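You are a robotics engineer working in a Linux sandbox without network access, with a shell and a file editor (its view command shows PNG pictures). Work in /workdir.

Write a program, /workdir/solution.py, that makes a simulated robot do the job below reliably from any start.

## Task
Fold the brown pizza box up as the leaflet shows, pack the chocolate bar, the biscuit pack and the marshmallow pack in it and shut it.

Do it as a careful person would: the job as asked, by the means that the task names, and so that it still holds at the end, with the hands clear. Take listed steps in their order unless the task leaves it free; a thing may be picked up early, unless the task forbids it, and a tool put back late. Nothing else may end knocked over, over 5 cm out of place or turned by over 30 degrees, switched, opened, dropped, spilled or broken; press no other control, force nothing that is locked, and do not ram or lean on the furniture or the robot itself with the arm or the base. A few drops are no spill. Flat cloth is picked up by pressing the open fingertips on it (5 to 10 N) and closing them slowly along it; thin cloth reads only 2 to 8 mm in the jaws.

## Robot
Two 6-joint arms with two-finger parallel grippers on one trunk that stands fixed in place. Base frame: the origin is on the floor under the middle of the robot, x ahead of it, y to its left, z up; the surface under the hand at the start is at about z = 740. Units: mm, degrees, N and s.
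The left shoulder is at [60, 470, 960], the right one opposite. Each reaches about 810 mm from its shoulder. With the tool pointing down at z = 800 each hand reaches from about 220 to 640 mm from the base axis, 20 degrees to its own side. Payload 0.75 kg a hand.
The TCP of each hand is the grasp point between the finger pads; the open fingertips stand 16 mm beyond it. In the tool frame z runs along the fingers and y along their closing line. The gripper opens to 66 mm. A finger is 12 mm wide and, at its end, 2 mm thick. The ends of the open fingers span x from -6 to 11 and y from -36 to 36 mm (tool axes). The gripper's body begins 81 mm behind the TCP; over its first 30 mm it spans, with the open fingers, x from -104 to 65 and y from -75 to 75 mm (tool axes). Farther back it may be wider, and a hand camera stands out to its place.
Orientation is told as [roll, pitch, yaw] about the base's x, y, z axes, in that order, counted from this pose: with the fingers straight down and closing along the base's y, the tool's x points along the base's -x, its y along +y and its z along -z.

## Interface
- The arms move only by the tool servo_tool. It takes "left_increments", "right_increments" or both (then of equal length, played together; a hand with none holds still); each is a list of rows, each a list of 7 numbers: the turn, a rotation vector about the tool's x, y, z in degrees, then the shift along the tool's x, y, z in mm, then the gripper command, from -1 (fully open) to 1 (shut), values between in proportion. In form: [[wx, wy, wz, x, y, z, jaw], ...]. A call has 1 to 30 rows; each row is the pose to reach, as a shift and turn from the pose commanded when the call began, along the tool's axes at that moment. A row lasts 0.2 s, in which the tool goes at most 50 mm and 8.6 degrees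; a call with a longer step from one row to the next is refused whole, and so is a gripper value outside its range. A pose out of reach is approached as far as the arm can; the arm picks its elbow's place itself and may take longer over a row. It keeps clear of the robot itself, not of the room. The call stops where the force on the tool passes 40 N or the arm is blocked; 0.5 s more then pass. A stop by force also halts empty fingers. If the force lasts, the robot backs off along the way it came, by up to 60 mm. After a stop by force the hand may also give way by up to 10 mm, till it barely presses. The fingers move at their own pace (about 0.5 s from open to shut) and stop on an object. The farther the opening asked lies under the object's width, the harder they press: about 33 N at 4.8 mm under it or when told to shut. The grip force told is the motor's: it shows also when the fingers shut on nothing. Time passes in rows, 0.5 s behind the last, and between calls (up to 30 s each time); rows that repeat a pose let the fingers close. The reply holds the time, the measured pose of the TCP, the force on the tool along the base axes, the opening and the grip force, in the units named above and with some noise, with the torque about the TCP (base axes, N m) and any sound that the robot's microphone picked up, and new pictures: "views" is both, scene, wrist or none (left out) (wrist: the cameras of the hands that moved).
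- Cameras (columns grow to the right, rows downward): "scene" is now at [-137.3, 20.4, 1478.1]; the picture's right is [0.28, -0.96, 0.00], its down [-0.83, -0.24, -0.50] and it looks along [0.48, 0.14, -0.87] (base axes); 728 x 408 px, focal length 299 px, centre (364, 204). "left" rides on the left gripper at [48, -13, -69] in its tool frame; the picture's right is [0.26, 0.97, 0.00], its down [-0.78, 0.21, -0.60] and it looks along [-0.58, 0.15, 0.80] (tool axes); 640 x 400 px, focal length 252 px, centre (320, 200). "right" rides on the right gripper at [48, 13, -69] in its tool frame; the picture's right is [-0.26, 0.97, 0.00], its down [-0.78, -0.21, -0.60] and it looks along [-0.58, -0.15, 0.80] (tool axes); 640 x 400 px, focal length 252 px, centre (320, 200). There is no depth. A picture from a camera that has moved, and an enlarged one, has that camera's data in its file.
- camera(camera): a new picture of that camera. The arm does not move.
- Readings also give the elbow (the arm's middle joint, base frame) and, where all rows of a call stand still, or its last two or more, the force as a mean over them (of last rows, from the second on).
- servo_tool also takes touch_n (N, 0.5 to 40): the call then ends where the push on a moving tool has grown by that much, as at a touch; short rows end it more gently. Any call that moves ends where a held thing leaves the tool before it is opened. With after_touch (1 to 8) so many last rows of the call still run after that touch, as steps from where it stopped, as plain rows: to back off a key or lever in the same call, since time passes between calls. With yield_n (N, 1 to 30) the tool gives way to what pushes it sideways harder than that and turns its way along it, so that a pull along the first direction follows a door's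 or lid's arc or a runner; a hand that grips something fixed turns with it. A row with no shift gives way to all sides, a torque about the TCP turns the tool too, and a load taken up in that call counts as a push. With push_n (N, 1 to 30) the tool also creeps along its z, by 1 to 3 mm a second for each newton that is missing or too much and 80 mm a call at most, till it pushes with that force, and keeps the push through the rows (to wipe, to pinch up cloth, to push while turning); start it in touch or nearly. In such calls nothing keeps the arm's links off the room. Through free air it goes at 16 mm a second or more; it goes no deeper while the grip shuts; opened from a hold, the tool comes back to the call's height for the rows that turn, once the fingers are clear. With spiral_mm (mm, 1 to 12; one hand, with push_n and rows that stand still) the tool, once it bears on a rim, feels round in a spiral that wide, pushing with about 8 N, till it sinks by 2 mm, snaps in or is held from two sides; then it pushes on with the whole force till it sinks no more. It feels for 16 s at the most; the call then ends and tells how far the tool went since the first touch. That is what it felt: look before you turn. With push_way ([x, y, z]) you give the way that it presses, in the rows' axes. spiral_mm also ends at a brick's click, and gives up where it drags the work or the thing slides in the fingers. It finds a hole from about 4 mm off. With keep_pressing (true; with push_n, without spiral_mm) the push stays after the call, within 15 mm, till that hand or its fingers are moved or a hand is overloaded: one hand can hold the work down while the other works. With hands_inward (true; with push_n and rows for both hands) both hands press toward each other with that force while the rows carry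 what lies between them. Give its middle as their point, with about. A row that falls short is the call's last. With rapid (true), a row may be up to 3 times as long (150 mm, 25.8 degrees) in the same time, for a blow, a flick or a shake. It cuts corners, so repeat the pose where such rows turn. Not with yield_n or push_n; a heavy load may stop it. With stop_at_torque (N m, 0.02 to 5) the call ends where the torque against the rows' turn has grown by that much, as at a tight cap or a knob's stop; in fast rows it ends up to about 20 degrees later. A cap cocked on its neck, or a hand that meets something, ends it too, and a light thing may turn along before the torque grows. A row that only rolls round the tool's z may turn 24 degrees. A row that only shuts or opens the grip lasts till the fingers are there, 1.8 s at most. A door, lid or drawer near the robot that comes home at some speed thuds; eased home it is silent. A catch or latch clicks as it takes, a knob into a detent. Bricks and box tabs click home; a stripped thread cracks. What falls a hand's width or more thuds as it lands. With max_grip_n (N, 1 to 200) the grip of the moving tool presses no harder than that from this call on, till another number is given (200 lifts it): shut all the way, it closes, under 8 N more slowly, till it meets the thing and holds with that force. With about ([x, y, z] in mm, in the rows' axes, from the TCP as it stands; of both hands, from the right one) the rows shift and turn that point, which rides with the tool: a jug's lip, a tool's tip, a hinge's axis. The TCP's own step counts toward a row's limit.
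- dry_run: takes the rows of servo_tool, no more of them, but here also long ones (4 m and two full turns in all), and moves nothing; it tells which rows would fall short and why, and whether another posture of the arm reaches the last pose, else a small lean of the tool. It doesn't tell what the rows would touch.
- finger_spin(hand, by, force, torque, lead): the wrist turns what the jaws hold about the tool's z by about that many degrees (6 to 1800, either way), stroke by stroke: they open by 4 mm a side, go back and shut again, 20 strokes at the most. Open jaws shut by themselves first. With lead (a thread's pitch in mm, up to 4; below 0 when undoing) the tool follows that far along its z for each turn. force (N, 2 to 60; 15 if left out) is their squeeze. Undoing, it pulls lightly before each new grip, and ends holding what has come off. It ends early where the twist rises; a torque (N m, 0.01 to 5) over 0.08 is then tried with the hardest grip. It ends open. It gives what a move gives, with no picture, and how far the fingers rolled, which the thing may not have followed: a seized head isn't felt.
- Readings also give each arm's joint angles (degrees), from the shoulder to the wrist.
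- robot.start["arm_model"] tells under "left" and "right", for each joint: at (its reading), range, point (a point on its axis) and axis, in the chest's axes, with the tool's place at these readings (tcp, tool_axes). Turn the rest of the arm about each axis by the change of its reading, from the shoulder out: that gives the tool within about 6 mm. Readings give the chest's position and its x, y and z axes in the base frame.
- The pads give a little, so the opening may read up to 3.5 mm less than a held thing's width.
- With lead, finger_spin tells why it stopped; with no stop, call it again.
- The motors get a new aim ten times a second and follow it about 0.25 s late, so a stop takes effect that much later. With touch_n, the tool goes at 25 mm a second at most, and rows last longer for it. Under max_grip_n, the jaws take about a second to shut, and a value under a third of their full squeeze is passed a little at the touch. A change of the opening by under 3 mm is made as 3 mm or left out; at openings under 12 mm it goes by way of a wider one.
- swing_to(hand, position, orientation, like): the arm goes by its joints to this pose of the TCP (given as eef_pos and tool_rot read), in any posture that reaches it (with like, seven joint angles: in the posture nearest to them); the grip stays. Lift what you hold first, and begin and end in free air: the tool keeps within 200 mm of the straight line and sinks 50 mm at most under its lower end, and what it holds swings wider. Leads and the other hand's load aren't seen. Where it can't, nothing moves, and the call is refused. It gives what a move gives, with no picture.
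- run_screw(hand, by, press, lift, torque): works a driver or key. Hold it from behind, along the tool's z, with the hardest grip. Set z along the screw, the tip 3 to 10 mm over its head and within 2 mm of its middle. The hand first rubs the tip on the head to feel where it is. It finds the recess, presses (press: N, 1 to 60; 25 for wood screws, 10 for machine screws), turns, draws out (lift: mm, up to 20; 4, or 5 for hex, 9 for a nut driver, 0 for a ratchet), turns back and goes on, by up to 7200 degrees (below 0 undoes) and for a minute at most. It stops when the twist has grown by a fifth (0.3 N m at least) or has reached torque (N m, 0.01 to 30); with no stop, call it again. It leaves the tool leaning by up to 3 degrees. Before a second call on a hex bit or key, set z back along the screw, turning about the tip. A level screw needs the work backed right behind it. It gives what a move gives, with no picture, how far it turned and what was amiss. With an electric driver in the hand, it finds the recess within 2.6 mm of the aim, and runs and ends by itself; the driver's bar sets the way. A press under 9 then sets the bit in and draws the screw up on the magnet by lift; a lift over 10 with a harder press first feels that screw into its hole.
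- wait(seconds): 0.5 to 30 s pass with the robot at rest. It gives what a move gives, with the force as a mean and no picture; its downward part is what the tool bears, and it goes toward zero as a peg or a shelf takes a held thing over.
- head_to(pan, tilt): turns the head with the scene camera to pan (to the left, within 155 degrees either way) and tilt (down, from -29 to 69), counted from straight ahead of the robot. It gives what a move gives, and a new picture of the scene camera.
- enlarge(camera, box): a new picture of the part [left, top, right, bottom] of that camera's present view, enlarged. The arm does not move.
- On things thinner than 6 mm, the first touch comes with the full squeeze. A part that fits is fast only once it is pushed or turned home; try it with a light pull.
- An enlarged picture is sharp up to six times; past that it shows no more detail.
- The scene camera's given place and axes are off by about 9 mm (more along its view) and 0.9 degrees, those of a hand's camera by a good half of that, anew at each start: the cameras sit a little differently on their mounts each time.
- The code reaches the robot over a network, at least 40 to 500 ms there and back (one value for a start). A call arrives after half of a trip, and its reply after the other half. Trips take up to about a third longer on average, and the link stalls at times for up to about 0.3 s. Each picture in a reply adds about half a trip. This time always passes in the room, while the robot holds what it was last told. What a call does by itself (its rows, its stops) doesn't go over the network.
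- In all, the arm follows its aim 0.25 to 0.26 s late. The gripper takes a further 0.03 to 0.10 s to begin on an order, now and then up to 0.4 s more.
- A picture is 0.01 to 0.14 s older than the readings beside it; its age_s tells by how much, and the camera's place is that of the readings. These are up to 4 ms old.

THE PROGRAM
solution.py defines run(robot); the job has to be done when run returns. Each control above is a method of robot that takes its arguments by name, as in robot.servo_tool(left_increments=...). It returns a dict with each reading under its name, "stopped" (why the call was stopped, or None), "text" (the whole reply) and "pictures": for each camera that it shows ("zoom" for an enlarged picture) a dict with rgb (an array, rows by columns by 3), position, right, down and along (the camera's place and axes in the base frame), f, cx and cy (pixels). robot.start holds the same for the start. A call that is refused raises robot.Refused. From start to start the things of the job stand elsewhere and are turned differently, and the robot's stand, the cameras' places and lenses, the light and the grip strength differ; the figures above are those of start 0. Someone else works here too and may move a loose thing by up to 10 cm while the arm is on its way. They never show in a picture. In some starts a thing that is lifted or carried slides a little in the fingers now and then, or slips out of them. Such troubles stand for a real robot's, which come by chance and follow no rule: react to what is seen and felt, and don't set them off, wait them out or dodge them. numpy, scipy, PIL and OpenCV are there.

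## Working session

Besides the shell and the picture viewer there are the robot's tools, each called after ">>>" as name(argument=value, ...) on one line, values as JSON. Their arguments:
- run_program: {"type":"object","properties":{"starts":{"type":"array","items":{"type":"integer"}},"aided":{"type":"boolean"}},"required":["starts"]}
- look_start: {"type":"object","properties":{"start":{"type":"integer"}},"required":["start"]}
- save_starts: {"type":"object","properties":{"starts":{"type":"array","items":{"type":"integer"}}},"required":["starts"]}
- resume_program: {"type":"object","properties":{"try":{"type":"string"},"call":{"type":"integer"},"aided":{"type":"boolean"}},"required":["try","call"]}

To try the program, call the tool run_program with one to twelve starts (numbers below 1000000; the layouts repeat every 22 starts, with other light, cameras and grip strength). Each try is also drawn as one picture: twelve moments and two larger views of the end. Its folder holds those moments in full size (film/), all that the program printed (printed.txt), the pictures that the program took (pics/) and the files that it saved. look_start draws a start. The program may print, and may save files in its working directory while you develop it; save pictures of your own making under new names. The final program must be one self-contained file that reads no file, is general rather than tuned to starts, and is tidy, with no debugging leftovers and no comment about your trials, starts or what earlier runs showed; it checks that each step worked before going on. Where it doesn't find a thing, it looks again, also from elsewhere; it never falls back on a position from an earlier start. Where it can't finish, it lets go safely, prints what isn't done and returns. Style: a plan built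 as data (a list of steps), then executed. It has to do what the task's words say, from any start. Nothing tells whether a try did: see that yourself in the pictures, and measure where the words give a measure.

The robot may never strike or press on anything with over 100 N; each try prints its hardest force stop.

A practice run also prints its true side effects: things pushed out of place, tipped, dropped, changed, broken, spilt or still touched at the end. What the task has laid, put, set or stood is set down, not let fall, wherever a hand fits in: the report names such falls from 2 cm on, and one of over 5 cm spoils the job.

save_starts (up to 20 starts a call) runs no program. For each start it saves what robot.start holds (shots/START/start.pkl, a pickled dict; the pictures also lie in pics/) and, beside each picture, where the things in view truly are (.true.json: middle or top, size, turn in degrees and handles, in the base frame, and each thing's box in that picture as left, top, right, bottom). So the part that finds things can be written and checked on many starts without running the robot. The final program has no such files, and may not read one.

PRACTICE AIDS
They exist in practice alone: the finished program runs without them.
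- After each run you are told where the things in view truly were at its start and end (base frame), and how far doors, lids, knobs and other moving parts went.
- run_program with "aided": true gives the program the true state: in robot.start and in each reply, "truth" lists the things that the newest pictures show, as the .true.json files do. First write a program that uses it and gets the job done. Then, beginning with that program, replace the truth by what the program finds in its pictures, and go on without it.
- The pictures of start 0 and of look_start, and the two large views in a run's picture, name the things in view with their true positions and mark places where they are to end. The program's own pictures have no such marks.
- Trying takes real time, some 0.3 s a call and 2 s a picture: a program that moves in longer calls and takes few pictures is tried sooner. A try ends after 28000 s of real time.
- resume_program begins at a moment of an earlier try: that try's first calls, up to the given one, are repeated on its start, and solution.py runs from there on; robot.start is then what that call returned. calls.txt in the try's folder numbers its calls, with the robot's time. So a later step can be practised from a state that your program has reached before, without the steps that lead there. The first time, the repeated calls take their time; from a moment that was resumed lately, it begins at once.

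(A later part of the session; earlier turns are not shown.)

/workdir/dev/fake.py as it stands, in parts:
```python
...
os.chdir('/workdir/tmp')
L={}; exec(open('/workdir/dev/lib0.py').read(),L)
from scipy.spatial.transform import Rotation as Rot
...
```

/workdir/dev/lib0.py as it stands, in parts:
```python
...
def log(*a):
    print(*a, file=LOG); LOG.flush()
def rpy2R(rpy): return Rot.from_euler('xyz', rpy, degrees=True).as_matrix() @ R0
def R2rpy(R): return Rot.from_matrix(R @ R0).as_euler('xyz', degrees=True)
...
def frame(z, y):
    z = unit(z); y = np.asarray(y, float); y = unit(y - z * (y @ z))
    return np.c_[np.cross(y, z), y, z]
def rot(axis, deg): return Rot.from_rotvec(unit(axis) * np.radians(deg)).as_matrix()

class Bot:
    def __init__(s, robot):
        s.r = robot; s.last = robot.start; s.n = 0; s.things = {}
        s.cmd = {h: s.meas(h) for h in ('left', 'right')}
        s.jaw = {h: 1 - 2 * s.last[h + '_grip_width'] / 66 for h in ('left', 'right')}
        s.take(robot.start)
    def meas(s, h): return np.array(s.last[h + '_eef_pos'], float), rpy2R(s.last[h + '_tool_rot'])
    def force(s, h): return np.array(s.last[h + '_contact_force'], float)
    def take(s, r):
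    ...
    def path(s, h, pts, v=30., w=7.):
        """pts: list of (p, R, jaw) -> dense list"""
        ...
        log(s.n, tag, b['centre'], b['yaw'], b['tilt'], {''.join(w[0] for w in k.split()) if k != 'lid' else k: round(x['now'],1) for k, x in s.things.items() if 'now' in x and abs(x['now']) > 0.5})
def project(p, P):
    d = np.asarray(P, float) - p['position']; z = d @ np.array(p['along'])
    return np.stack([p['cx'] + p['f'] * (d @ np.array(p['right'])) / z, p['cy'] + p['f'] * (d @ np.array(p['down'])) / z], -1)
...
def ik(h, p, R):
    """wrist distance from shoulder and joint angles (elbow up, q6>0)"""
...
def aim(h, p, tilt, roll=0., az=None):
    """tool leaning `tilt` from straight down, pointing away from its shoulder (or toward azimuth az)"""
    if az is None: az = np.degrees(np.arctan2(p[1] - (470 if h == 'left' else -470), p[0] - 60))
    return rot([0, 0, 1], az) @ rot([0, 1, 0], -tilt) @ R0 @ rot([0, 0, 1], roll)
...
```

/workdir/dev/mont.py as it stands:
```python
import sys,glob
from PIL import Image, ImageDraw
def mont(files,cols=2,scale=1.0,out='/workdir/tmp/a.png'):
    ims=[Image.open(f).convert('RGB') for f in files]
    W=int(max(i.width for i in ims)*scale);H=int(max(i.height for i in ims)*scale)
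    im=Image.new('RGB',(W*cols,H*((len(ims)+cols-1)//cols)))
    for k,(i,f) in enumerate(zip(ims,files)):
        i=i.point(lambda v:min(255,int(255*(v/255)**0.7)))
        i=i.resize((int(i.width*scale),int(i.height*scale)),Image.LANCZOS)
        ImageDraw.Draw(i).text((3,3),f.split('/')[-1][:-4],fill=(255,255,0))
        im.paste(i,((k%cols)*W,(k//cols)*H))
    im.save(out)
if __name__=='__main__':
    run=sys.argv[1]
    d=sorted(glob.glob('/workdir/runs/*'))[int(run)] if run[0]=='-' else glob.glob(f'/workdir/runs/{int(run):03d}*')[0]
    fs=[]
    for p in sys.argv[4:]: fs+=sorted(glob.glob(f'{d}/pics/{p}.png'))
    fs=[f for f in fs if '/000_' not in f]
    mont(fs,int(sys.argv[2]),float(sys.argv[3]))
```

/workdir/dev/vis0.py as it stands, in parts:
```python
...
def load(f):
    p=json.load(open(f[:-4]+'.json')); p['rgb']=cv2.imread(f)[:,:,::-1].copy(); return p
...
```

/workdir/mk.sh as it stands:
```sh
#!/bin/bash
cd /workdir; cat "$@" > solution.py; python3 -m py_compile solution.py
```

>>> run_program(starts=[3,8])

```text
start 3: the program ran to its end; ended at 171 s after 112 calls; force stops 0; side effects: none; picture: runs/019_start3/film.png
truly, at the start (base frame, mm): brown pizza box middle [472.0, -42.0, 741.0], turned -180.0 degrees; chocolate bar middle [362.0, 315.0, 748.0], turned -61.0 degrees; brown pizza box inside top [472.0, -44.0, 743.0], turned -180.0 degrees; biscuit pack middle [511.0, 312.0, 751.0], turned -92.0 degrees; marshmallow pack middle [621.0, 256.0, 751.0], turned 51.0 degrees; brown pizza box right side middle [355.0, -43.0, 741.0], turned to 0.0 degrees (shut 90.0, open 0.0); brown pizza box right back ear middle [356.0, -165.0, 741.0], turned to 0.0 degrees (shut 90.0, open 0.0); brown pizza box back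 wall middle [473.0, -165.0, 741.0], turned to -0.0 degrees (shut 90.0, open 0.0); brown pizza box right front ear middle [354.0, 79.0, 741.0], turned to -0.0 degrees (shut 90.0, open 0.0); brown pizza box right lid wing middle [367.0, -286.0, 741.0], turned to 0.0 degrees (shut 90.0, open 0.0); brown pizza box front wall middle [471.0, 80.0, 741.0], turned to -0.0 degrees (shut 90.0, open 0.0); brown pizza box inner wall middle [471.0, 137.0, 741.0], turned to 0.0 degrees (shut 90.0, open 0.0); brown pizza box wall top middle [471.0, 109.0, 741.0], turned to -0.0 degrees (shut 90.0, open 0.0); brown pizza box lid middle [474.0, -282.0, 741.0], turned to -0.0 degrees (shut 90.0, open 0.0); brown pizza box left side middle [589.0, -41.0, 741.0], turned to 0.0 degrees (shut 90.0, open 0.0); brown pizza box left back ear middle [590.0, -163.0, 741.0], turned to 0.0 degrees (shut 90.0, open 0.0)
truly, at the end (base frame, mm): brown pizza box middle [472.0, -42.0, 741.0], turned -180.0 degrees; chocolate bar middle [362.0, 315.0, 748.0], turned -61.0 degrees; brown pizza box inside top [472.0, -44.0, 743.0], turned -180.0 degrees; biscuit pack middle [511.0, 312.0, 751.0], turned -92.0 degrees; marshmallow pack middle [621.0, 256.0, 751.0], turned 51.0 degrees; brown pizza box inner wall middle [471.0, 137.0, 741.0], turned to 0.0 degrees (shut 90.0, open 0.0); brown pizza box wall top middle [471.0, 109.0, 741.0], turned to -0.0 degrees (shut 90.0, open 0.0); brown pizza box lid middle [474.0, -282.0, 741.0], turned to -0.0 degrees (shut 90.0, open 0.0); brown pizza box back wall middle [473.0, -165.0, 741.0], turned to -0.0 degrees (shut 90.0, open 0.0); brown pizza box left lid wing middle [581.0, -284.0, 741.0], turned to 0.0 degrees (shut 90.0, open 0.0); brown pizza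 box front wall middle [471.0, 80.0, 741.0], turned to -0.0 degrees (shut 90.0, open 0.0); brown pizza box left back ear middle [590.0, -163.0, 741.0], turned to 0.0 degrees (shut 90.0, open 0.0); brown pizza box right front ear middle [354.0, 79.0, 741.0], turned to -0.0 degrees (shut 90.0, open 0.0); brown pizza box right lid wing middle [367.0, -286.0, 741.0], turned to 0.0 degrees (shut 90.0, open 0.0); brown pizza box left front ear middle [588.0, 81.0, 741.0], turned to -0.0 degrees (shut 90.0, open 0.0); brown pizza box lid flap middle [475.0, -394.0, 741.0], turned to 0.0 degrees (shut 90.0, open 0.0)
truly, parts that move: brown pizza box right side turns from 90 (shut) to 0 (open) degrees: 0 at the start, 0 to 0 on the way, 0 at the end; brown pizza box right back ear turns from 90 (shut) to 0 (open) degrees: 0 at the start, 0 to 0 on the way, 0 at the end; brown pizza box back wall turns from 90 (shut) to 0 (open) degrees: -0 at the start, -0 to -0 on the way, -0 at the end; brown pizza box right front ear turns from 90 (shut) to 0 (open) degrees: -0 at the start, -0 to -0 on the way, -0 at the end; brown pizza box right lid wing turns from 90 (shut) to 0 (open) degrees: 0 at the start, 0 to 0 on the way, 0 at the end; brown pizza box front wall turns from 90 (shut) to 0 (open) degrees: -0 at the start, -0 to -0 on the way, -0 at the end; brown pizza box inner wall turns from 90 (shut) to 0 (open) degrees: 0 at the start, 0 to 0 on the way, 0 at the end; brown pizza box wall top turns from 90 (shut) to 0 (open) degrees: -0 at the start, -0 to -0 on the way, -0 at the end

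start 8: the program ran to its end; ended at 145 s after 112 calls; force stops 0; side effects: none; picture: runs/019_start8/film.png
truly, at the start (base frame, mm): brown pizza box middle [353.0, -161.0, 741.0], turned 155.0 degrees; chocolate bar middle [606.0, 248.0, 748.0], turned -171.0 degrees; brown pizza box inside top [352.0, -163.0, 743.0], turned 155.0 degrees; biscuit pack middle [466.0, 71.0, 751.0], turned -35.0 degrees; marshmallow pack middle [650.0, 111.0, 751.0], turned -110.0 degrees; brown pizza box right side middle [247.0, -112.0, 741.0], turned to 0.0 degrees (shut 90.0, open 0.0); brown pizza box front wall middle [404.0, -50.0, 741.0], turned to -0.0 degrees (shut 90.0, open 0.0); brown pizza box right front ear middle [298.0, -1.0, 741.0], turned to -0.0 degrees (shut 90.0, open 0.0); brown pizza box wall top middle [416.0, -24.0, 741.0], turned to -0.0 degrees (shut 90.0, open 0.0); brown pizza box back wall middle [302.0, -272.0, 741.0], turned to -0.0 degrees (shut 90.0, open 0.0); brown pizza box left side middle [460.0, -210.0, 741.0], turned to 0.0 degrees (shut 90.0, open 0.0); brown pizza box inner wall middle [428.0, 2.0, 741.0], turned to -0.0 degrees (shut 90.0, open 0.0); brown pizza box left front ear middle [511.0, -99.0, 741.0], turned to -0.0 degrees (shut 90.0, open 0.0); brown pizza box left back ear middle [408.0, -321.0, 741.0], turned to 0.0 degrees (shut 90.0, open 0.0); brown pizza box lid middle [253.0, -379.0, 741.0], turned to 0.0 degrees (shut 90.0, open 0.0); brown pizza box left lid wing middle [349.0, -427.0, 741.0], turned to 0.0 degrees (shut 90.0, open 0.0)
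truly, at the end (base frame, mm): brown pizza box middle [353.0, -161.0, 741.0], turned 155.0 degrees; chocolate bar middle [606.0, 248.0, 748.0], turned -171.0 degrees; brown pizza box inside top [352.0, -163.0, 743.0], turned 155.0 degrees; biscuit pack middle [466.0, 71.0, 751.0], turned -35.0 degrees; marshmallow pack middle [650.0, 111.0, 751.0], turned -110.0 degrees; brown pizza box left side middle [460.0, -210.0, 741.0], turned to 0.0 degrees (shut 90.0, open 0.0); brown pizza box left front ear middle [511.0, -99.0, 741.0], turned to -0.0 degrees (shut 90.0, open 0.0); brown pizza box left back ear middle [408.0, -321.0, 741.0], turned to 0.0 degrees (shut 90.0, open 0.0); box leaflet middle [628.0, -396.0, 873.0], turned -133.0 degrees; brown pizza box inner wall middle [428.0, 2.0, 741.0], turned to -0.0 degrees (shut 90.0, open 0.0); brown pizza box front wall middle [404.0, -50.0, 741.0], turned to -0.0 degrees (shut 90.0, open 0.0); brown pizza box back wall middle [302.0, -272.0, 741.0], turned to -0.0 degrees (shut 90.0, open 0.0); brown pizza box wall top middle [416.0, -24.0, 741.0], turned to -0.0 degrees (shut 90.0, open 0.0); brown pizza box left lid wing middle [349.0, -427.0, 741.0], turned to 0.0 degrees (shut 90.0, open 0.0); brown pizza box right front ear middle [298.0, -1.0, 741.0], turned to -0.0 degrees (shut 90.0, open 0.0); brown pizza box right side middle [247.0, -112.0, 741.0], turned to 0.0 degrees (shut 90.0, open 0.0)
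truly, parts that move: brown pizza box right side turns from 90 (shut) to 0 (open) degrees: 0 at the start, 0 to 0 on the way, 0 at the end; brown pizza box front wall turns from 90 (shut) to 0 (open) degrees: -0 at the start, -0 to -0 on the way, -0 at the end; brown pizza box right front ear turns from 90 (shut) to 0 (open) degrees: -0 at the start, -0 to -0 on the way, -0 at the end; brown pizza box wall top turns from 90 (shut) to 0 (open) degrees: -0 at the start, -0 to -0 on the way, -0 at the end; brown pizza box back wall turns from 90 (shut) to 0 (open) degrees: -0 at the start, -0 to -0 on the way, -0 at the end; brown pizza box left side turns from 90 (shut) to 0 (open) degrees: 0 at the start, 0 to 0 on the way, 0 at the end; brown pizza box inner wall turns from 90 (shut) to 0 (open) degrees: -0 at the start, -0 to -0 on the way, -0 at the end; brown pizza box left front ear turns from 90 (shut) to 0 (open) degrees: -0 at the start, -0 to -0 on the way, -0 at the end
```

```bash
cd /workdir && ls runs/019_start3 runs/019_start8
cat > dev/ident.py <<'E'
import numpy as np, pickle, sys
from scipy.spatial.transform import Rotation as Rot
np.set_printoptions(precision=2, suppress=True, linewidth=200)
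J6=[0,1,3,4,5,6]
def chain(m,q):
    R=np.eye(3); t=np.zeros(3); P=[]; A=[]
    for k,i in enumerate(J6):
        a=np.array(m['axis'][i]); a=a/np.linalg.norm(a); p=np.array(m['point'][i]); P.append(R@p+t+[0,0,960]); A.append(R@a)
        Ri=Rot.from_rotvec(a*np.radians(q[k]-m['at'][i])).as_matrix(); t=t+R@(p-Ri@p); R=R@Ri
    p=R@np.array(m['tcp'])+t+[0,0,960]; A=np.array(A); P=np.array(P)
    return p,R@np.array(m['tool_axes']).T,np.vstack([np.cross(A,p-P).T,A.T])
def solve(m,q,p,R):
    q=np.array(q,float)
    for _ in range(8):
        p0,R0,J=chain(m,q); q+=np.degrees(np.linalg.solve(J,np.r_[p-p0,Rot.from_matrix(R@R0.T).as_rotvec()]))
    return q
if __name__=='__main__':
  import matplotlib; matplotlib.use('Agg')
E
python3 - <<'E'
import sys; sys.path.insert(0,'/workdir/dev')
from ident import *
for run in ('019_start3','019_start8'):
  d=pickle.load(open(f'/workdir/runs/{run}/id.pkl','rb'))
  for h in ('left','right'):
    m=d['model'][h]; Qm=[];Qc=[];Tau=[];err=[]
    for r in d['data']:
        r=r[h]; q=r['q'][J6]; qm=solve(m,q,r['p'],r['R']); qc=solve(m,q,r['pc'],r['Rc']); J=chain(m,qm)[2]
        Qm.append(qm);Qc.append(qc);Tau.append(J[:3].T@r['F']/1000+J[3:].T@r['T']); err.append(qm-q)
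    Qm,Qc,Tau=map(np.array,(Qm,Qc,Tau)); E=Qm-Qc
    print(run,h,'ik-read',np.abs(err).max(0))
    mv=np.diff(Qm,axis=0)
    for j in range(6):
        up=mv[:,j]>.15; dn=mv[:,j]<-.15; e=E[1:,j]; t=Tau[1:,j]
        A=np.c_[e,np.ones(len(e))]; k=np.linalg.lstsq(A,t,rcond=None)[0]
        print('  j',j,'up %.2f+-%.2f dn %.2f+-%.2f'%(e[up].mean(),e[up].std(),e[dn].mean(),e[dn].std()),' K %.3f Nm/deg off %.2f res %.2f'%(k[0],k[1],(A@k-t).std()),' tau up %.2f+-%.2f dn %.2f+-%.2f'%(t[up].mean(),t[up].std(),t[dn].mean(),t[dn].std()))
E
```

```text
runs/019_start3:
calls.txt
film
film.png
id.pkl
log.txt
pics
printed.txt
solution.py

runs/019_start8:
calls.txt
film
film.png
id.pkl
log.txt
pics
printed.txt
solution.py
019_start3 left ik-read [0.11 0.1  0.13 0.26 0.15 0.31]
  j 0 up -0.17+-0.11 dn 0.09+-0.11  K 0.505 Nm/deg off -0.01 res 0.34  tau up -0.13+-0.31 dn 0.05+-0.36
  j 1 up -0.38+-0.11 dn 0.90+-0.38  K 0.688 Nm/deg off -0.02 res 0.48  tau up -0.21+-0.50 dn 0.69+-0.49
  j 2 up -0.40+-0.25 dn 0.37+-0.16  K 2.302 Nm/deg off 0.13 res 0.58  tau up -1.00+-0.51 dn 1.20+-0.42
  j 3 up -0.42+-0.39 dn 0.12+-0.33  K 0.034 Nm/deg off -0.01 res 0.11  tau up -0.02+-0.12 dn -0.02+-0.11
  j 4 up -0.10+-0.22 dn 0.40+-0.23  K -0.466 Nm/deg off 0.05 res 0.58  tau up 0.29+-0.47 dn -0.30+-0.60
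  j 5 up -0.05+-0.45 dn 0.43+-0.36  K -0.032 Nm/deg off 0.01 res 0.03  tau up 0.02+-0.04 dn -0.01+-0.03
019_start3 right ik-read [0.12 0.09 0.16 0.2  0.15 0.29]
  j 0 up -0.13+-0.11 dn 0.11+-0.09  K 0.181 Nm/deg off 0.01 res 0.35  tau up -0.04+-0.32 dn 0.05+-0.31
  j 1 up -0.45+-0.14 dn 1.10+-0.22  K 0.164 Nm/deg off 0.24 res 0.49  tau up 0.21+-0.47 dn 0.38+-0.34
  j 2 up -0.43+-0.17 dn 0.46+-0.28  K 2.587 Nm/deg off -0.02 res 0.70  tau up -1.43+-0.52 dn 1.39+-0.66
  j 3 up 0.47+-0.38 dn 0.80+-0.35  K -0.020 Nm/deg off -0.01 res 0.12  tau up -0.02+-0.11 dn -0.05+-0.12
  j 4 up -0.15+-0.24 dn 0.38+-0.25  K -1.203 Nm/deg off 0.06 res 0.81  tau up 0.48+-0.78 dn -0.60+-0.77
  j 5 up -0.53+-0.31 dn -0.17+-0.38  K -0.020 Nm/deg off -0.01 res 0.03  tau up 0.01+-0.03 dn -0.02+-0.03
019_start8 left ik-read [0.09 0.1  0.11 0.22 0.15 0.26]
  j 0 up -0.08+-0.10 dn 0.18+-0.12  K 0.225 Nm/deg off -0.02 res 0.35  tau up -0.10+-0.31 dn 0.06+-0.40
  j 1 up -0.42+-0.12 dn 0.82+-0.39  K 0.558 Nm/deg off 0.07 res 0.55  tau up -0.17+-0.61 dn 0.59+-0.50
  j 2 up -0.37+-0.26 dn 0.51+-0.31  K 2.324 Nm/deg off -0.15 res 0.67  tau up -1.28+-0.53 dn 1.41+-0.51
  j 3 up 0.30+-0.34 dn 0.61+-0.31  K 0.005 Nm/deg off -0.02 res 0.13  tau up -0.02+-0.13 dn -0.02+-0.13
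  j 4 up -0.04+-0.24 dn 0.38+-0.26  K -0.418 Nm/deg off 0.03 res 0.67  tau up 0.32+-0.57 dn -0.38+-0.64
  j 5 up -0.24+-0.35 dn -0.02+-0.32  K -0.017 Nm/deg off -0.01 res 0.04  tau up 0.02+-0.04 dn -0.03+-0.03
019_start8 right ik-read [0.09 0.09 0.14 0.24 0.14 0.23]
  j 0 up -0.21+-0.11 dn 0.15+-0.11  K 0.366 Nm/deg off 0.01 res 0.34  tau up -0.06+-0.26 dn -0.05+-0.33
  j 1 up -0.36+-0.14 dn 1.16+-0.39  K 0.098 Nm/deg off 0.21 res 0.62  tau up 0.23+-0.66 dn 0.22+-0.46
  j 2 up -0.50+-0.25 dn 0.28+-0.25  K 2.997 Nm/deg off 0.34 res 0.86  tau up -1.58+-0.53 dn 1.51+-0.62
  j 3 up 0.20+-0.28 dn 0.61+-0.32  K 0.023 Nm/deg off -0.04 res 0.15  tau up -0.01+-0.16 dn -0.04+-0.16
  j 4 up -0.01+-0.23 dn 0.43+-0.23  K -1.144 Nm/deg off 0.19 res 0.89  tau up 0.44+-0.85 dn -0.57+-0.83
  j 5 up -0.38+-0.29 dn 0.01+-0.31  K -0.021 Nm/deg off -0.01 res 0.04  tau up 0.01+-0.03 dn -0.02+-0.04
```

```bash
cd /workdir && python3 - <<'E'
import sys; sys.path.insert(0,'/workdir/dev')
from ident import *
d=pickle.load(open(f'/workdir/runs/019_start3/id.pkl','rb'))
h='right'; m=d['model'][h]; prev=None
for i,r in enumerate(d['data'][:44]):
    r=r[h]; q=r['q'][J6]; qm=solve(m,q,r['p'],r['R']); qc=solve(m,q,r['pc'],r['Rc'])
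    if prev is not None: print(i,'mv',np.clip(qm-prev,-9,9).round(1),'e',(qm-qc),'dp',(r['p']-r['pc']).round(1), ('q',qm.round()) if i%14==1 else '')
    prev=qm
E
```

```text
1 mv [-9.   9.  -0.6  1.3 -9.  -9. ] e [-0.16 -0.29  0.3   0.53 -0.02 -0.06] dp [-1.  -0.2  1.2] ('q', array([30., 41., 63.,  1., 75.,  8.]))
2 mv [ 0.   0.1 -0.2  0.3  0.1  0.7] e [ 0.1  -0.18  0.01  0.1   0.11 -0.12] dp [-0.8  1.   1.6] 
3 mv [ 2.5  0.1 -0.8  1.1 -1.8  8.3] e [-0.13  0.42  0.13  0.4   0.14 -0.56] dp [-1.4 -0.8 -4.7] 
4 mv [ 0.  -0.1 -0.   0.4 -0.  -0.1] e [ 0.1   0.1   0.39  0.31 -0.13 -0.2 ] dp [-2.3  0.8 -3. ] 
5 mv [-0.   0.   0.4  0.  -0.4  0.5] e [-0.07  1.04 -0.82  0.49  0.69 -0.37] dp [-0.5  0.9 -5.6] 
6 mv [-0.1 -0.   0.3  0.5 -0.1  0. ] e [ 0.01  1.15 -0.56  0.65  0.18 -0.23] dp [-0.8  2.1 -7.9] 
7 mv [-0.8  2.8 -5.1  0.7  2.7 -2.3] e [ 0.14 -0.83  1.26  0.33 -0.84  0.16] dp [-2.6  1.2  1.6] 
8 mv [-0.3  0.7 -1.4  0.2  1.5 -0.2] e [ 0.1  -0.21  0.09  0.59 -0.    0.09] dp [-1.6  2.5  1.7] 
9 mv [-0.1 -1.2  5.7  2.5 -4.4 -1.3] e [ 0.29  1.54 -0.49  0.06  0.36  0.21] dp [ -2.8   1.8 -12.1] 
10 mv [-0.  -0.  -1.5 -0.5  1.1  1.2] e [ 0.03 -0.44  0.77  0.64 -0.57 -0.29] dp [-2.   1.5  0.5] 
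11 mv [ 0.   0.1 -0.4 -0.6  0.5 -0.1] e [-0.07  0.07 -0.33  0.72  0.32  0.05] dp [-0.6  1.7  1.2] 
12 mv [ 0.4  0.1  0.1 -0.8 -0.3  0.5] e [-0.16  0.42 -0.93  0.59  0.59 -0.26] dp [1.2 1.3 0.9] 
13 mv [ 0.  -0.   0.1  0.6  0.4  0. ] e [ 0.05  0.16 -0.13  0.44 -0.02  0.13] dp [-0.7  1.9 -0.8] 
14 mv [-0. -0.  0.  0. -0. -0.] e [ 0.04  0.15 -0.11  0.44 -0.03  0.12] dp [-0.7  1.8 -0.8] 
15 mv [-2.9 -9.   9.  -3.9 -9.   9. ] e [ 0.09  1.17 -0.48  0.62  0.25 -0.42] dp [-0.8  2.2 -7.2] ('q', array([ 29.,  20., 101.,   2.,  44.,  43.]))
16 mv [-1.6 -2.1  1.8  3.2 -2.  -3.7] e [ 0.1   0.93 -0.17  0.64  0.06 -0.24] dp [-1.3  1.9 -6.6] 
17 mv [ 1.3 -2.2  6.  -4.9 -7.3  6.1] e [-0.3   1.   -0.54  1.19  0.57 -0.65] dp [ 0.1 -0.  -5.7] 
18 mv [ 0.7 -1.3  8.2 -4.6 -9.   6.9] e [-0.17  0.81 -0.3   1.74  0.23 -1.45] dp [-0.8  0.7 -5.2] 
19 mv [-2.2  0.7  0.1  2.8 -2.6 -5.3] e [ 0.19 -0.49 -0.17  0.96  0.59 -0.55] dp [-1.   2.4  3.8] 
20 mv [-0.   0.1 -0.1  0.3 -0.2 -0.3] e [-0.01 -0.39 -0.    2.02 -0.33 -1.86] dp [0.4 2.9 3.5] 
21 mv [ 0.2  0.   0.6  0.3 -0.  -0.7] e [ 0.09  0.22 -0.46  1.09  0.24 -0.64] dp [0.8 2.6 0.4] 
22 mv [ 4.1  0.2 -2.3 -9.   7.4  6.9] e [-0.06 -0.6   0.62  1.31 -0.51 -0.85] dp [-2.4  0.8  1.7] 
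23 mv [-2.  -0.3  2.2  9.  -2.7 -9. ] e [ 0.21  0.92 -0.47  0.84  0.4  -0.44] dp [-1.3  2.5 -5.1] 
24 mv [-0.3 -0.2  0.1  1.3 -0.1 -2. ] e [ 0.13  0.86 -0.6   1.31  0.56 -0.79] dp [-0.9  2.8 -4.1] 
25 mv [-0.  -0.2  0.8 -0.6 -1.4  0. ] e [ 0.1   0.87 -0.36  0.95  0.16 -0.3 ] dp [-0.8  1.9 -4.9] 
26 mv [-1.  -0.9  0.7  4.8 -0.4 -5.4] e [ 0.2   0.89 -0.23  1.11 -0.03 -0.43] dp [-1.4  2.6 -5.4] 
27 mv [ 1.1  0.2 -1.1 -1.7  1.2  0.3] e [-0.09 -0.6   0.8   1.62 -0.75 -0.87] dp [-2.2  0.5  1.5] 
28 mv [ 0.   0.1 -0.2 -0.   0.1  0. ] e [-0.08 -0.53  0.64  1.59 -0.67 -0.82] dp [-1.7  0.9  1.7] 
29 mv [ 9.  9. -9. -2.  9. -9.] e [ 0.09 -0.67  0.65  0.38 -0.27  0.16] dp [-2.5  0.6  2.5] ('q', array([39., 31., 77.,  2., 70., 10.]))
30 mv [-1.6  6.7 -8.   3.2  3.1 -9. ] e [ 0.06 -0.49  0.45  0.29 -0.22 -0.2 ] dp [-1.5  0.7  2.2] 
31 mv [-0.3 -0.9  3.8  4.8 -4.1 -5.7] e [ 0.19  1.36 -0.75 -0.04  0.64  0.46] dp [-1.5  1.  -8.5] 
32 mv [-0.1 -0.3  0.9 -0.8 -1.9 -0.7] e [-0.14  1.43 -0.78  0.49  0.78 -0.36] dp [-0.9 -0.1 -8.8] 
33 mv [ 0.  -0.5  0.6  0.2 -0.3  0.3] e [-0.24  1.2  -0.33  0.28  0.16 -0.55] dp [ 0.3 -1.3 -9. ] 
34 mv [ 2.  -0.1 -0.  -0.4  0.1  3.2] e [-0.11  1.31 -0.41  0.4  -0.03 -0.22] dp [ 0.1  0.5 -9.5] 
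35 mv [-0.  -0.1  0.1 -0.   0.4  0.1] e [ 0.14  1.24  0.28  0.4  -0.12 -0.29] dp [ -3.8   0.2 -12.3] 
36 mv [-0.4  0.  -2.8 -0.5  1.9 -0.7] e [ 0.06 -0.15  0.39  0.33 -0.24 -0.07] dp [-1.6  0.7 -0.5] 
37 mv [-1.1  0.4 -1.1  2.5  1.4 -1.7] e [ 0.04 -0.46  0.33  0.12 -0.2   0.04] dp [-0.7  0.4  2.6] 
38 mv [ 1.1 -0.   4.9 -3.  -7.8 -0. ] e [-0.03  1.27 -0.49  0.34  0.57  0.06] dp [-1.6 -0.1 -9. ] 
39 mv [-0.5 -0.1 -2.8  0.5  3.6 -1.9] e [ 0.12  0.46  0.46  0.14 -0.16  0.05] dp [-2.9 -0.3 -6.6] 
40 mv [ 0.   0.   3.4  0.5 -4.6  4.2] e [-0.17  0.72 -0.71  0.05  0.67 -0.31] dp [ 1.  -0.7 -3.1] 
41 mv [-0.   0.4 -1.7  0.3  2.3  1.6] e [ 0.2  -0.52  0.51 -0.02 -0.29 -0.25] dp [-1.8  0.8  2.1] 
42 mv [-0.   0.1 -0.2 -0.   0.1  0.1] e [ 0.19 -0.43  0.27 -0.04 -0.15 -0.13] dp [-1.2  1.1  2.5] 
43 mv [-7.3 -9.   9.   5.2 -9.  -9. ] e [ 0.03  1.08 -0.35  0.61  0.17 -0.18] dp [-0.9  1.8 -6.7] ('q', array([ 31.,  24.,  94.,  15.,  54., -39.]))
```

```bash
cd /workdir && python3 - <<'E'
import sys; sys.path.insert(0,'/workdir/dev')
from ident import *
X=[];Y=[];M=[]
for run in ('019_start3','019_start8'):
  d=pickle.load(open(f'/workdir/runs/{run}/id.pkl','rb'))
  for h in ('left','right'):
    m=d['model'][h]; prev=None
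    for r in d['data']:
        r=r[h]; q=r['q'][J6]; qm=solve(m,q,r['p'],r['R']); qc=solve(m,q,r['pc'],r['Rc'])
        if prev is not None:
            mv=qm-prev
            if abs(mv[1])>.25 and abs(mv[2])>.25:
                X.append(np.r_[np.sign(mv[[1,2,4]]),np.clip(mv[[1,2,4]],-8,8)/8,1,(np.hypot(r['p'][0]-60,abs(r['p'][1])-470)-450)/100]); Y.append((qm-qc)[[1,2,4]]); M.append(r['p']-r['pc'])
        prev=qm
X,Y,M=map(np.array,(X,Y,M)); k=np.linalg.lstsq(X,Y,rcond=None)[0]; print(len(X)); print(k.T); print((Y-X@k).std(0), M.mean(0), M.std(0))
E
```

```text
162
[[-0.71  0.   -0.06  0.22  0.3   0.11  0.23  0.31]
 [ 0.08 -0.37 -0.05 -0.22 -0.11  0.17  0.04 -0.12]
 [-0.05 -0.05 -0.16  0.06  0.04 -0.14  0.12  0.07]]
[0.2  0.22 0.25] [-1.13  0.41 -2.02] [1.66 1.39 4.75]
```

```bash
cd /workdir
python3 - <<'E'
s=open('/workdir/dev/lib0.py').read()
a=s.index('class Bot:'); z=s.index('def project')
new='''
STIFF = np.array([1.7, 3.7, 2.4, .6, 1., .3])
PLAY = np.array([.13, .71, .37, .12, .16, .15])
def joints(h, p, R):
    """joint angles (deg) and Jacobian (mm, rad) of the elbow-up posture"""
    S = np.array([60, 470 if h == 'left' else -470, 960.]); Wr = p - 199.8 * R[:, 2]; W = Wr - S
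    D = min(np.linalg.norm(W), 603); az = np.arctan2(W[1], W[0]); el = np.arctan2(W[2], np.hypot(W[0], W[1]))
    a, c = 305.9, 300.
    up = el + np.arccos((a * a + D * D - c * c) / (2 * a * D)); bend = np.pi - np.arccos((a * a + c * c - D * D) / (2 * a * c))
    out = np.array([np.cos(az), np.sin(az), 0]); Z = np.array([0, 0, 1.]); side = np.cross(Z, out)
    E = S + a * (out * np.cos(up) + Z * np.sin(up)); F = np.c_[out * np.cos(up - bend) + Z * np.sin(up - bend), side, Z * np.cos(up - bend) - out * np.sin(up - bend)]
    e = Rot.from_matrix(F.T @ R @ np.array([[0, 0, -1], [0, 1, 0], [1, 0, 0.]])).as_euler('XYX')
    A = np.array([Z, side, side, F[:, 0], F[:, 1] * np.cos(e[0]) + F[:, 2] * np.sin(e[0]), R[:, 2]])
    P = np.array([S, S, E, Wr, Wr, Wr])
    return np.degrees([az, -up, bend, *e]), np.vstack([np.cross(A, p - P).T, A.T])
class Bot:
    def __init__(s, robot):
        s.r = robot; s.last = robot.start; s.n = 0; s.things = {}; H = ('left', 'right')
        s.cmd = {h: s.meas(h) for h in H}
        s.goal = {h: s.meas(h) + (1 - 2 * s.last[h + '_grip_width'] / 66, np.zeros(3)) for h in H}
        s.dir = {h: np.zeros(6) for h in H}; s.q = {h: joints(h, *s.meas(h))[0] for h in H}
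        s.take(robot.start)
    def meas(s, h): return np.array(s.last[h + '_eef_pos'], float), rpy2R(s.last[h + '_tool_rot'])
    def force(s, h): return np.array(s.last[h + '_contact_force'], float)
    def take(s, r):
        if 'left_eef_pos' in r: s.last = r
        t = r.get('truth')
        if t:
            for x in (t['things'] if isinstance(t, dict) else t): s.things[x['name'].replace('brown pizza box ', '')] = x
        return r
    def call(s, name, **k):
        r = getattr(s.r, name)(**k); s.n += 1
        return s.take(r)
    def swing(s, h, p, R, **k):
        r = s.call('swing_to', hand=h, position=[float(v) for v in p], orientation=[float(v) for v in R2rpy(R)], **k)
        p = np.array(p, float); s.cmd[h] = (p, R); s.goal[h] = (p, R, s.goal[h][2], np.zeros(3)); s.q[h] = joints(h, p, R)[0]; s.dir[h] *= 0; return r
    def path(s, h, pts, v=30., w=7.):
        out = []; last = s.goal[h]
        for q in pts:
            q = (tuple(q) + (None,) * 4)[:4]
            p, R, j, F = [a if b is None else b for a, b in zip(last, q)]; p = np.array(p, float); F = np.array(F, float)
            p0, Ra, j0, F0 = last
            rv = Rot.from_matrix(R @ Ra.T).as_rotvec()
            n = max(1, int(np.ceil(max(np.linalg.norm(p - p0) / v, np.degrees(np.linalg.norm(rv)) / w, np.linalg.norm(F - F0) / 8) - 1e-6)))
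            for i in range(1, n + 1):
                out.append((p0 + (p - p0) * i / n, Rot.from_rotvec(rv * i / n).as_matrix() @ Ra, j, F0 + (F - F0) * i / n))
            last = (p, R, j, F)
        return out
    def lead(s, h, p, R, F):
        q, J = joints(h, p, R); dq = (q - s.q[h] + 180) % 360 - 180; s.q[h] = q
        s.dir[h] = np.clip(s.dir[h] + dq / .1, -1, 1)
        d = PLAY * s.dir[h] + J[:3].T @ F / 1000 / STIFF
        d[1] -= .23 + .0031 * (np.hypot(p[0] - 60, p[1] - (470 if h == 'left' else -470)) - 450); d[4] -= .12
        d = J @ np.radians(d)
        return p + d[:3], Rot.from_rotvec(d[3:]).as_matrix() @ R
    def play(s, paths, views=None, **k):
        n = max(len(p) for p in paths.values())
        paths = {h: p + [p[-1]] * (n - len(p)) for h, p in paths.items()}
        for h in s.goal:
            if h not in paths and s.goal[h][3].any(): paths[h] = [s.goal[h]] * n
        for a in range(0, n, 30):
            kw = dict(k); C = {}
            if views and a + 30 >= n: kw['views'] = views
            for h, P in paths.items():
                p0, Ra = s.cmd[h]; C[h] = [s.lead(h, p, R, F) + (j,) for p, R, j, F in P[a:a + 30]]
                kw[h + '_increments'] = [[float(x) for x in np.r_[np.degrees(Rot.from_matrix(Ra.T @ R).as_rotvec()), Ra.T @ (p - p0), j]] for p, R, j in C[h]]
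            r = s.call('servo_tool', **kw)
            for h, P in paths.items():
                s.cmd[h] = C[h][-1][:2]; s.goal[h] = P[a:a + 30][-1]
                if r['stopped']:
                    s.cmd[h] = s.meas(h); s.goal[h] = s.meas(h) + (s.goal[h][2], np.zeros(3)); s.q[h] = joints(h, *s.meas(h))[0]
            if r['stopped']:
                log('   STOP', s.n, r['stopped'][:110]); break
        return r
    def move(s, h, *pts, v=25., w=6., **k): return s.play({h: s.path(h, pts, v, w)}, **k)
    def move2(s, L, R, v=25., w=6., **k): return s.play({'left': s.path('left', L, v, w), 'right': s.path('right', R, v, w)}, **k)
    def show(s, tag, *hs):
        for h in hs:
            p, R = s.meas(h); pc, Rc = s.goal[h][:2]
            log(s.n, tag, h[0], 'p', p, 'dp', p - pc, 'dR', np.degrees(Rot.from_matrix(R @ Rc.T).as_rotvec()), 'F', s.force(h), 'w', s.last[h + '_grip_width'])
    def boxframe(s):
        b = s.things['brown pizza box']
        return np.array([b['centre'][0], b['centre'][1], 740.]), rot([0, 0, 1], b['yaw'])
    def angles(s, tag=''):
        b = s.things['brown pizza box']
        log(s.n, tag, b['centre'], b['yaw'], b['tilt'], {''.join(w[0] for w in k.split()) if k != 'lid' else k: round(x['now'],1) for k, x in s.things.items() if 'now' in x and abs(x['now']) > 0.5})
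def jaw(w): return 1 - w / 33
'''
open('/workdir/dev/lib1.py','w').write(s[:a]+new+s[z:])
E
cat > dev/e13.py <<'E'
def main(b):
    c,B=b.boxframe()
    W=lambda *P: c+B@np.array(P,float)
    D=B@[-1,0,0]; up=np.array([0,0,1.]); h='right'
    def Rt(t):
        t=np.radians(t); return frame(D*np.sin(t)-up*np.cos(t),D*np.cos(t)+up*np.sin(t))   # +y finger is the inner one
    def tcp(P,R,y=0): return W(*P)-R@[2.5,y,16]
    def st(tag):
        p,R=b.meas(h); w=b.last[h+'_grip_width']
        log(tag,'out',B.T@(p+R@[2.5,-w/2,16]-c),'in',B.T@(p+R@[2.5,w/2,16]-c),'dp',B.T@(p-b.goal[h][0]),'F',B.T@b.force(h),'T',np.round(100*B.T@b.last[h+'_wrist_torque']),'w',w,'g',b.last[h+'_grasp_force'],'rs',b.things['right side']['now'])
    b.call('head_to',pan=0,tilt=55)
    R=Rt(2)
    b.swing(h,tcp((82,40,60),R,33),R)
    b.move(h,(tcp((82,40,12),R,33),R,-1),v=10,views='wrist'); st('hover')
    b.move(h,(tcp((82,40,3),R,33),),(None,None,None,[0,0,-25]),v=3,views='wrist'); st('press')
    b.move(h,(tcp((82,40,3),R,29),R,jaw(58)),(None,),(None,),(None,),max_grip_n=15,views='wrist'); st('close')
    for t in (1,0,-1,-2,-4,-6,-9,-12,-16,-20,-25):
        R=Rt(t); w=b.last[h+'_grip_width']
        b.move(h,(tcp((82,40,3),R,w/2),R,jaw(w-4)),(None,),w=1,views='wrist'); st(t)
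    b.call('camera',camera='scene'); b.angles()
E
./mk.sh dev/lib1.py dev/e13.py && python3 dev/fake.py 3 && python3 - <<'E'
import os; os.chdir('/workdir/tmp')
exec(open('/workdir/dev/lib1.py').read())
p=np.array([400,-50,800.]); R=aim('right',p,25,40,az=80)
q,J=joints('right',p,R); d=np.array([.1,-.2,.3,.2,-.1,.15]); x=J@np.radians(d)
np.set_printoptions(precision=2); print(q, joints('right',p+x[:3],Rot.from_rotvec(x[3:]).as_matrix()@R)[0]-q, ik('right',p,R))
E
```

```text
start 3 calls 17
[ 46.   -41.44  78.63  24.86  34.21 -12.41] [ 0.1  -0.2   0.3   0.2  -0.1   0.15] (np.float64(468.7775693732989), array([ 46.  ,  37.35,   0.  ,  89.85,  24.86,  34.21, -12.41]))
```

>>> run_program(starts=[3], aided=true)

```text
start 3: the program ran to its end; ended at 28 s after 17 calls; force stops 1, the hardest at 49 N; side effects: none; picture: runs/020_start3/film.png
truly, at the start (base frame, mm): brown pizza box middle [472.0, -42.0, 741.0], turned -180.0 degrees; chocolate bar middle [362.0, 315.0, 748.0], turned -61.0 degrees; brown pizza box inside top [472.0, -44.0, 743.0], turned -180.0 degrees; biscuit pack middle [511.0, 312.0, 751.0], turned -92.0 degrees; marshmallow pack middle [621.0, 256.0, 751.0], turned 51.0 degrees; brown pizza box right side middle [355.0, -43.0, 741.0], turned to 0.0 degrees (shut 90.0, open 0.0); brown pizza box right back ear middle [356.0, -165.0, 741.0], turned to 0.0 degrees (shut 90.0, open 0.0); brown pizza box back wall middle [473.0, -165.0, 741.0], turned to -0.0 degrees (shut 90.0, open 0.0); brown pizza box right front ear middle [354.0, 79.0, 741.0], turned to -0.0 degrees (shut 90.0, open 0.0); brown pizza box right lid wing middle [367.0, -286.0, 741.0], turned to 0.0 degrees (shut 90.0, open 0.0); brown pizza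 box front wall middle [471.0, 80.0, 741.0], turned to -0.0 degrees (shut 90.0, open 0.0); brown pizza box inner wall middle [471.0, 137.0, 741.0], turned to 0.0 degrees (shut 90.0, open 0.0); brown pizza box wall top middle [471.0, 109.0, 741.0], turned to -0.0 degrees (shut 90.0, open 0.0); brown pizza box lid middle [474.0, -282.0, 741.0], turned to -0.0 degrees (shut 90.0, open 0.0); brown pizza box left side middle [589.0, -41.0, 741.0], turned to 0.0 degrees (shut 90.0, open 0.0); brown pizza box left back ear middle [590.0, -163.0, 741.0], turned to 0.0 degrees (shut 90.0, open 0.0)
truly, at the end (base frame, mm): brown pizza box middle [477.0, -43.0, 742.0], turned -179.0 degrees; chocolate bar middle [362.0, 315.0, 748.0], turned -61.0 degrees; brown pizza box inside top [477.0, -44.0, 743.0], turned -179.0 degrees; biscuit pack middle [511.0, 312.0, 751.0], turned -92.0 degrees; marshmallow pack middle [621.0, 256.0, 751.0], turned 51.0 degrees; brown pizza box right side middle [360.0, -44.0, 741.0], turned to 0.0 degrees (shut 90.0, open 0.0); brown pizza box right back ear middle [362.0, -166.0, 742.0], turned to 0.0 degrees (shut 90.0, open 0.0); brown pizza box back wall middle [479.0, -165.0, 742.0], turned to -0.0 degrees (shut 90.0, open 0.0); brown pizza box right front ear middle [359.0, 78.0, 742.0], turned to 0.0 degrees (shut 90.0, open 0.0); brown pizza box front wall middle [476.0, 80.0, 742.0], turned to -0.0 degrees (shut 90.0, open 0.0); brown pizza box right lid wing middle [373.0, -287.0, 742.0], turned to 0.0 degrees (shut 90.0, open 0.0); brown pizza box left side middle [594.0, -41.0, 742.0], turned to -0.0 degrees (shut 90.0, open 0.0); brown pizza box wall top middle [475.0, 108.0, 742.0], turned to -0.0 degrees (shut 90.0, open 0.0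); brown pizza box lid middle [480.0, -282.0, 742.0], turned to -0.0 degrees (shut 90.0, open 0.0); brown pizza box left back ear middle [596.0, -163.0, 742.0], turned to 0.0 degrees (shut 90.0, open 0.0); brown pizza box inner wall middle [475.0, 137.0, 742.0], turned to -0.0 degrees (shut 90.0, open 0.0)
truly, parts that move: brown pizza box right side turns from 90 (shut) to 0 (open) degrees: 0 at the start, 0 to 0 on the way, 0 at the end; brown pizza box right back ear turns from 90 (shut) to 0 (open) degrees: 0 at the start, 0 to 0 on the way, 0 at the end; brown pizza box back wall turns from 90 (shut) to 0 (open) degrees: -0 at the start, -0 to -0 on the way, -0 at the end; brown pizza box right front ear turns from 90 (shut) to 0 (open) degrees: -0 at the start, -0 to -0 on the way, 0 at the end; brown pizza box right lid wing turns from 90 (shut) to 0 (open) degrees: 0 at the start, 0 to 0 on the way, 0 at the end; brown pizza box front wall turns from 90 (shut) to 0 (open) degrees: -0 at the start, -0 to -0 on the way, -0 at the end; brown pizza box inner wall turns from 90 (shut) to 0 (open) degrees: 0 at the start, 0 to 0 on the way, -0 at the end; brown pizza box wall top turns from 90 (shut) to 0 (open) degrees: -0 at the start, -0 to -0 on the way, -0 at the end
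```

```bash
cd /workdir && cat $(ls -d runs/* | tail -1)/log.txt; python3 dev/mont.py -1 4 0.6 '*right'
```

```text
hover out [152.2  44.1   2.5] in [86.3 44.1  4. ] dp [ 4.1  3.8 -7.5] F [0.7 0.5 2.5] T [ 15. -13.  -4.] w 65.9 g 0.1 rs 0.0
   STOP 4 stopped in row 7 (right hand): the force on the tool passed its limit at 49 N (the readings are from after the
press out [150.9  42.    2.1] in [85.1 42.7  4.1] dp [0. 0. 0.] F [ 0.9 -0.5  2.2] T [-2. 18.  1.] w 65.8 g 0.0 rs 0.0
close out [139.6  39.3   2. ] in [81.5 39.2  4.3] dp [-0.3 -0.7  1.1] F [4.2 4.6 2.2] T [  5. -10.  -3.] w 58.1 g 0.3 rs -0.0
1 out [137.2  39.4   3. ] in [83.3 39.2  4.2] dp [-0.7 -0.6  1.1] F [3.8 3.6 1.5] T [-13.  17.   0.] w 54.0 g 0.1 rs -0.0
0 out [133.1  39.2   3.8] in [83.  38.9  4. ] dp [-0.9 -0.8  0.9] F [4.6 4.8 1.8] T [-9.  9. -1.] w 50.1 g 0.0 rs 0.0
-1 out [129.   39.2   5. ] in [82.9 38.9  4.4] dp [-1.1 -0.9  1.3] F [4.1 4.7 1.6] T [-13.  14.   1.] w 46.1 g 0.0 rs 0.0
-2 out [125.1  39.8   5.2] in [83.  39.7  4. ] dp [-0.9 -0.2  0.8] F [3.5 5.2 1.7] T [-14.   8.  -1.] w 42.1 g 0.1 rs 0.0
-4 out [120.8  39.9   6.6] in [82.8 39.7  4.3] dp [-1.1 -0.1  1. ] F [4.3 5.3 1.3] T [-6. 15.  3.] w 38.1 g 0.0 rs 0.0
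-6 out [117.   38.9   8. ] in [83.  38.7  4.6] dp [-0.9 -1.1  1.3] F [5.1 4.5 1.5] T [-11.  18.   0.] w 34.2 g 0.1 rs 0.0
-9 out [112.6  39.4   8.7] in [82.8 39.4  4.1] dp [-1.1 -0.6  0.7] F [4.2 5.3 2. ] T [-11.  16.  -3.] w 30.1 g 0.0 rs 0.0
-12 out [108.8  39.1   9.7] in [83.3 39.   4.4] dp [-0.6 -1.   0.9] F [5.  4.2 1. ] T [-6. 17.  1.] w 26.0 g 0.1 rs 0.0
-16 out [104.2  39.1   9.9] in [82.9 39.   3.9] dp [-0.9 -0.9  0.3] F [5.2 5.  0.9] T [-8. 18. -2.] w 22.1 g 0.1 rs 0.0
-20 out [99.5 38.2 10.4] in [82.5 38.1  4.3] dp [-1.3 -1.8  0.6] F [7.2 5.9 1.3] T [-5. 15. -2.] w 18.1 g 0.2 rs 0.0
-25 out [94.8 38.5 10.3] in [82.  38.5  4.4] dp [-1.7 -1.4  0.6] F [6.9 5.9 2.9] T [-6. 17. -2.] w 14.1 g 0.1 rs 0.0
17  [477.0, -43.0, 742.0] -179.0 0 {}
```

View /workdir/tmp/a.png

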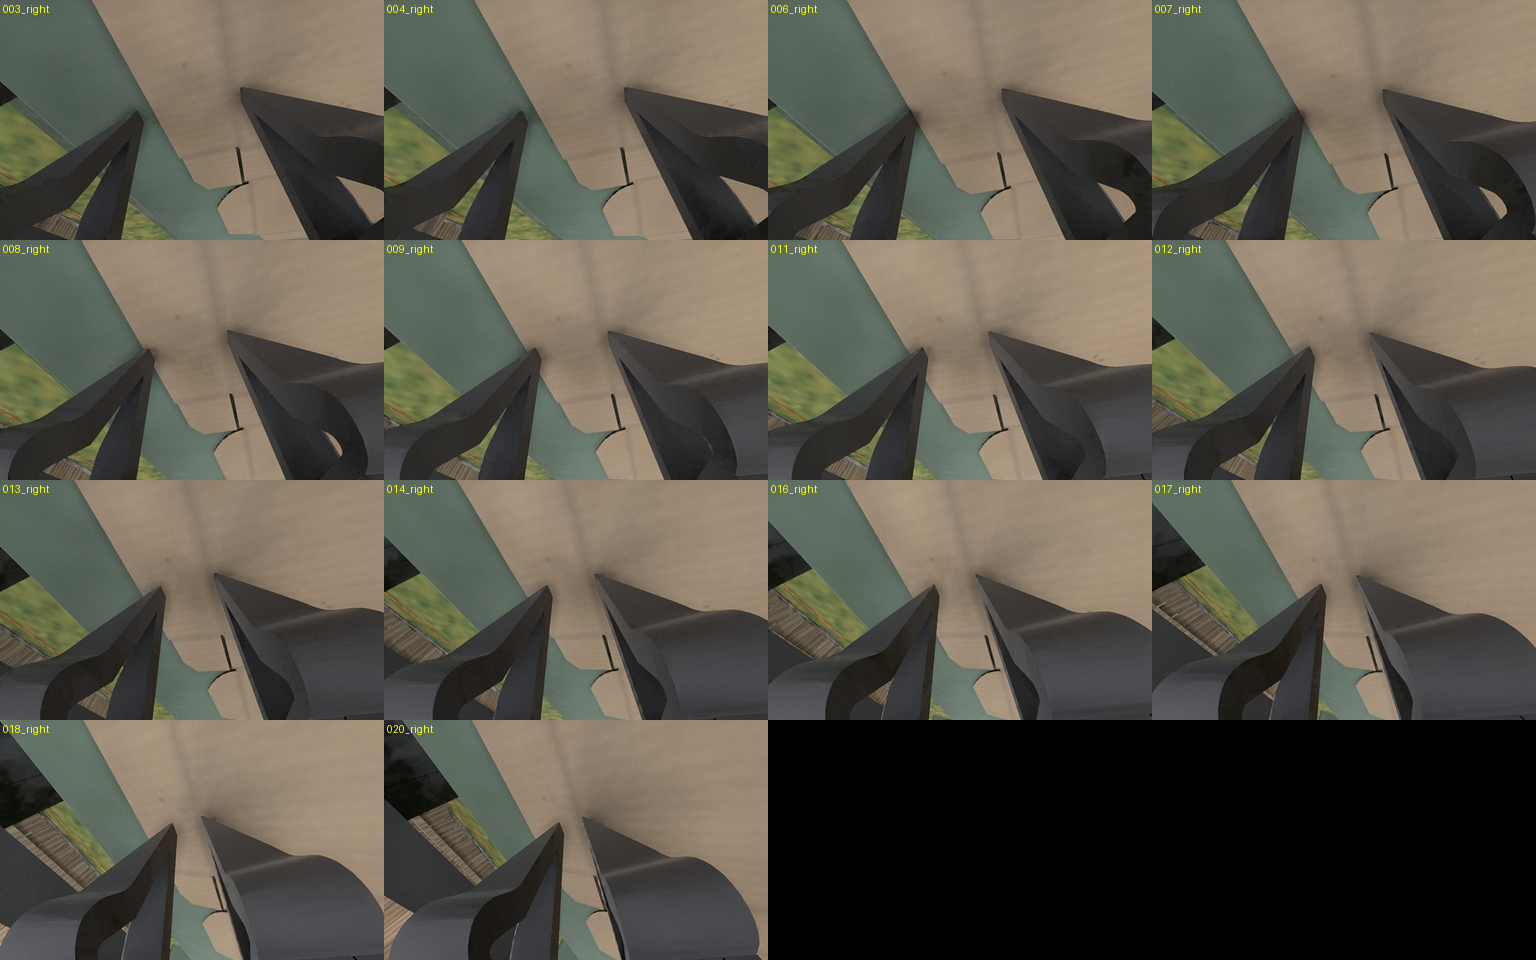

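```bash
cd /workdir && python3 - <<'E'
s=open('dev/lib1.py').read()
s=s.replace("    def show(s","""    def trim(s, *hs, gain=.8):
        for h in hs:
            p, R = s.meas(h); pg, Rg = s.goal[h][:2]; pc, Rc = s.cmd[h]
            s.cmd[h] = (pc + gain * (p - pg), Rot.from_rotvec(gain * Rot.from_matrix(R @ Rg.T).as_rotvec()).as_matrix() @ Rc)
    def show(s""")
open('dev/lib1.py','w').write(s)
s=open('dev/e13.py').read()
s=s.replace("b.swing(h,tcp((82,40,60),R,33),R)","b.move(h,(tcp((82,40,60),R,33),R)); st('high'); b.trim(h)")
s=s.replace("st('hover')","st('hover'); b.trim(h)")
open('dev/e13.py','w').write(s)
E
./mk.sh dev/lib1.py dev/e13.py && python3 dev/fake.py 3
```

```text
start 3 calls 17
```

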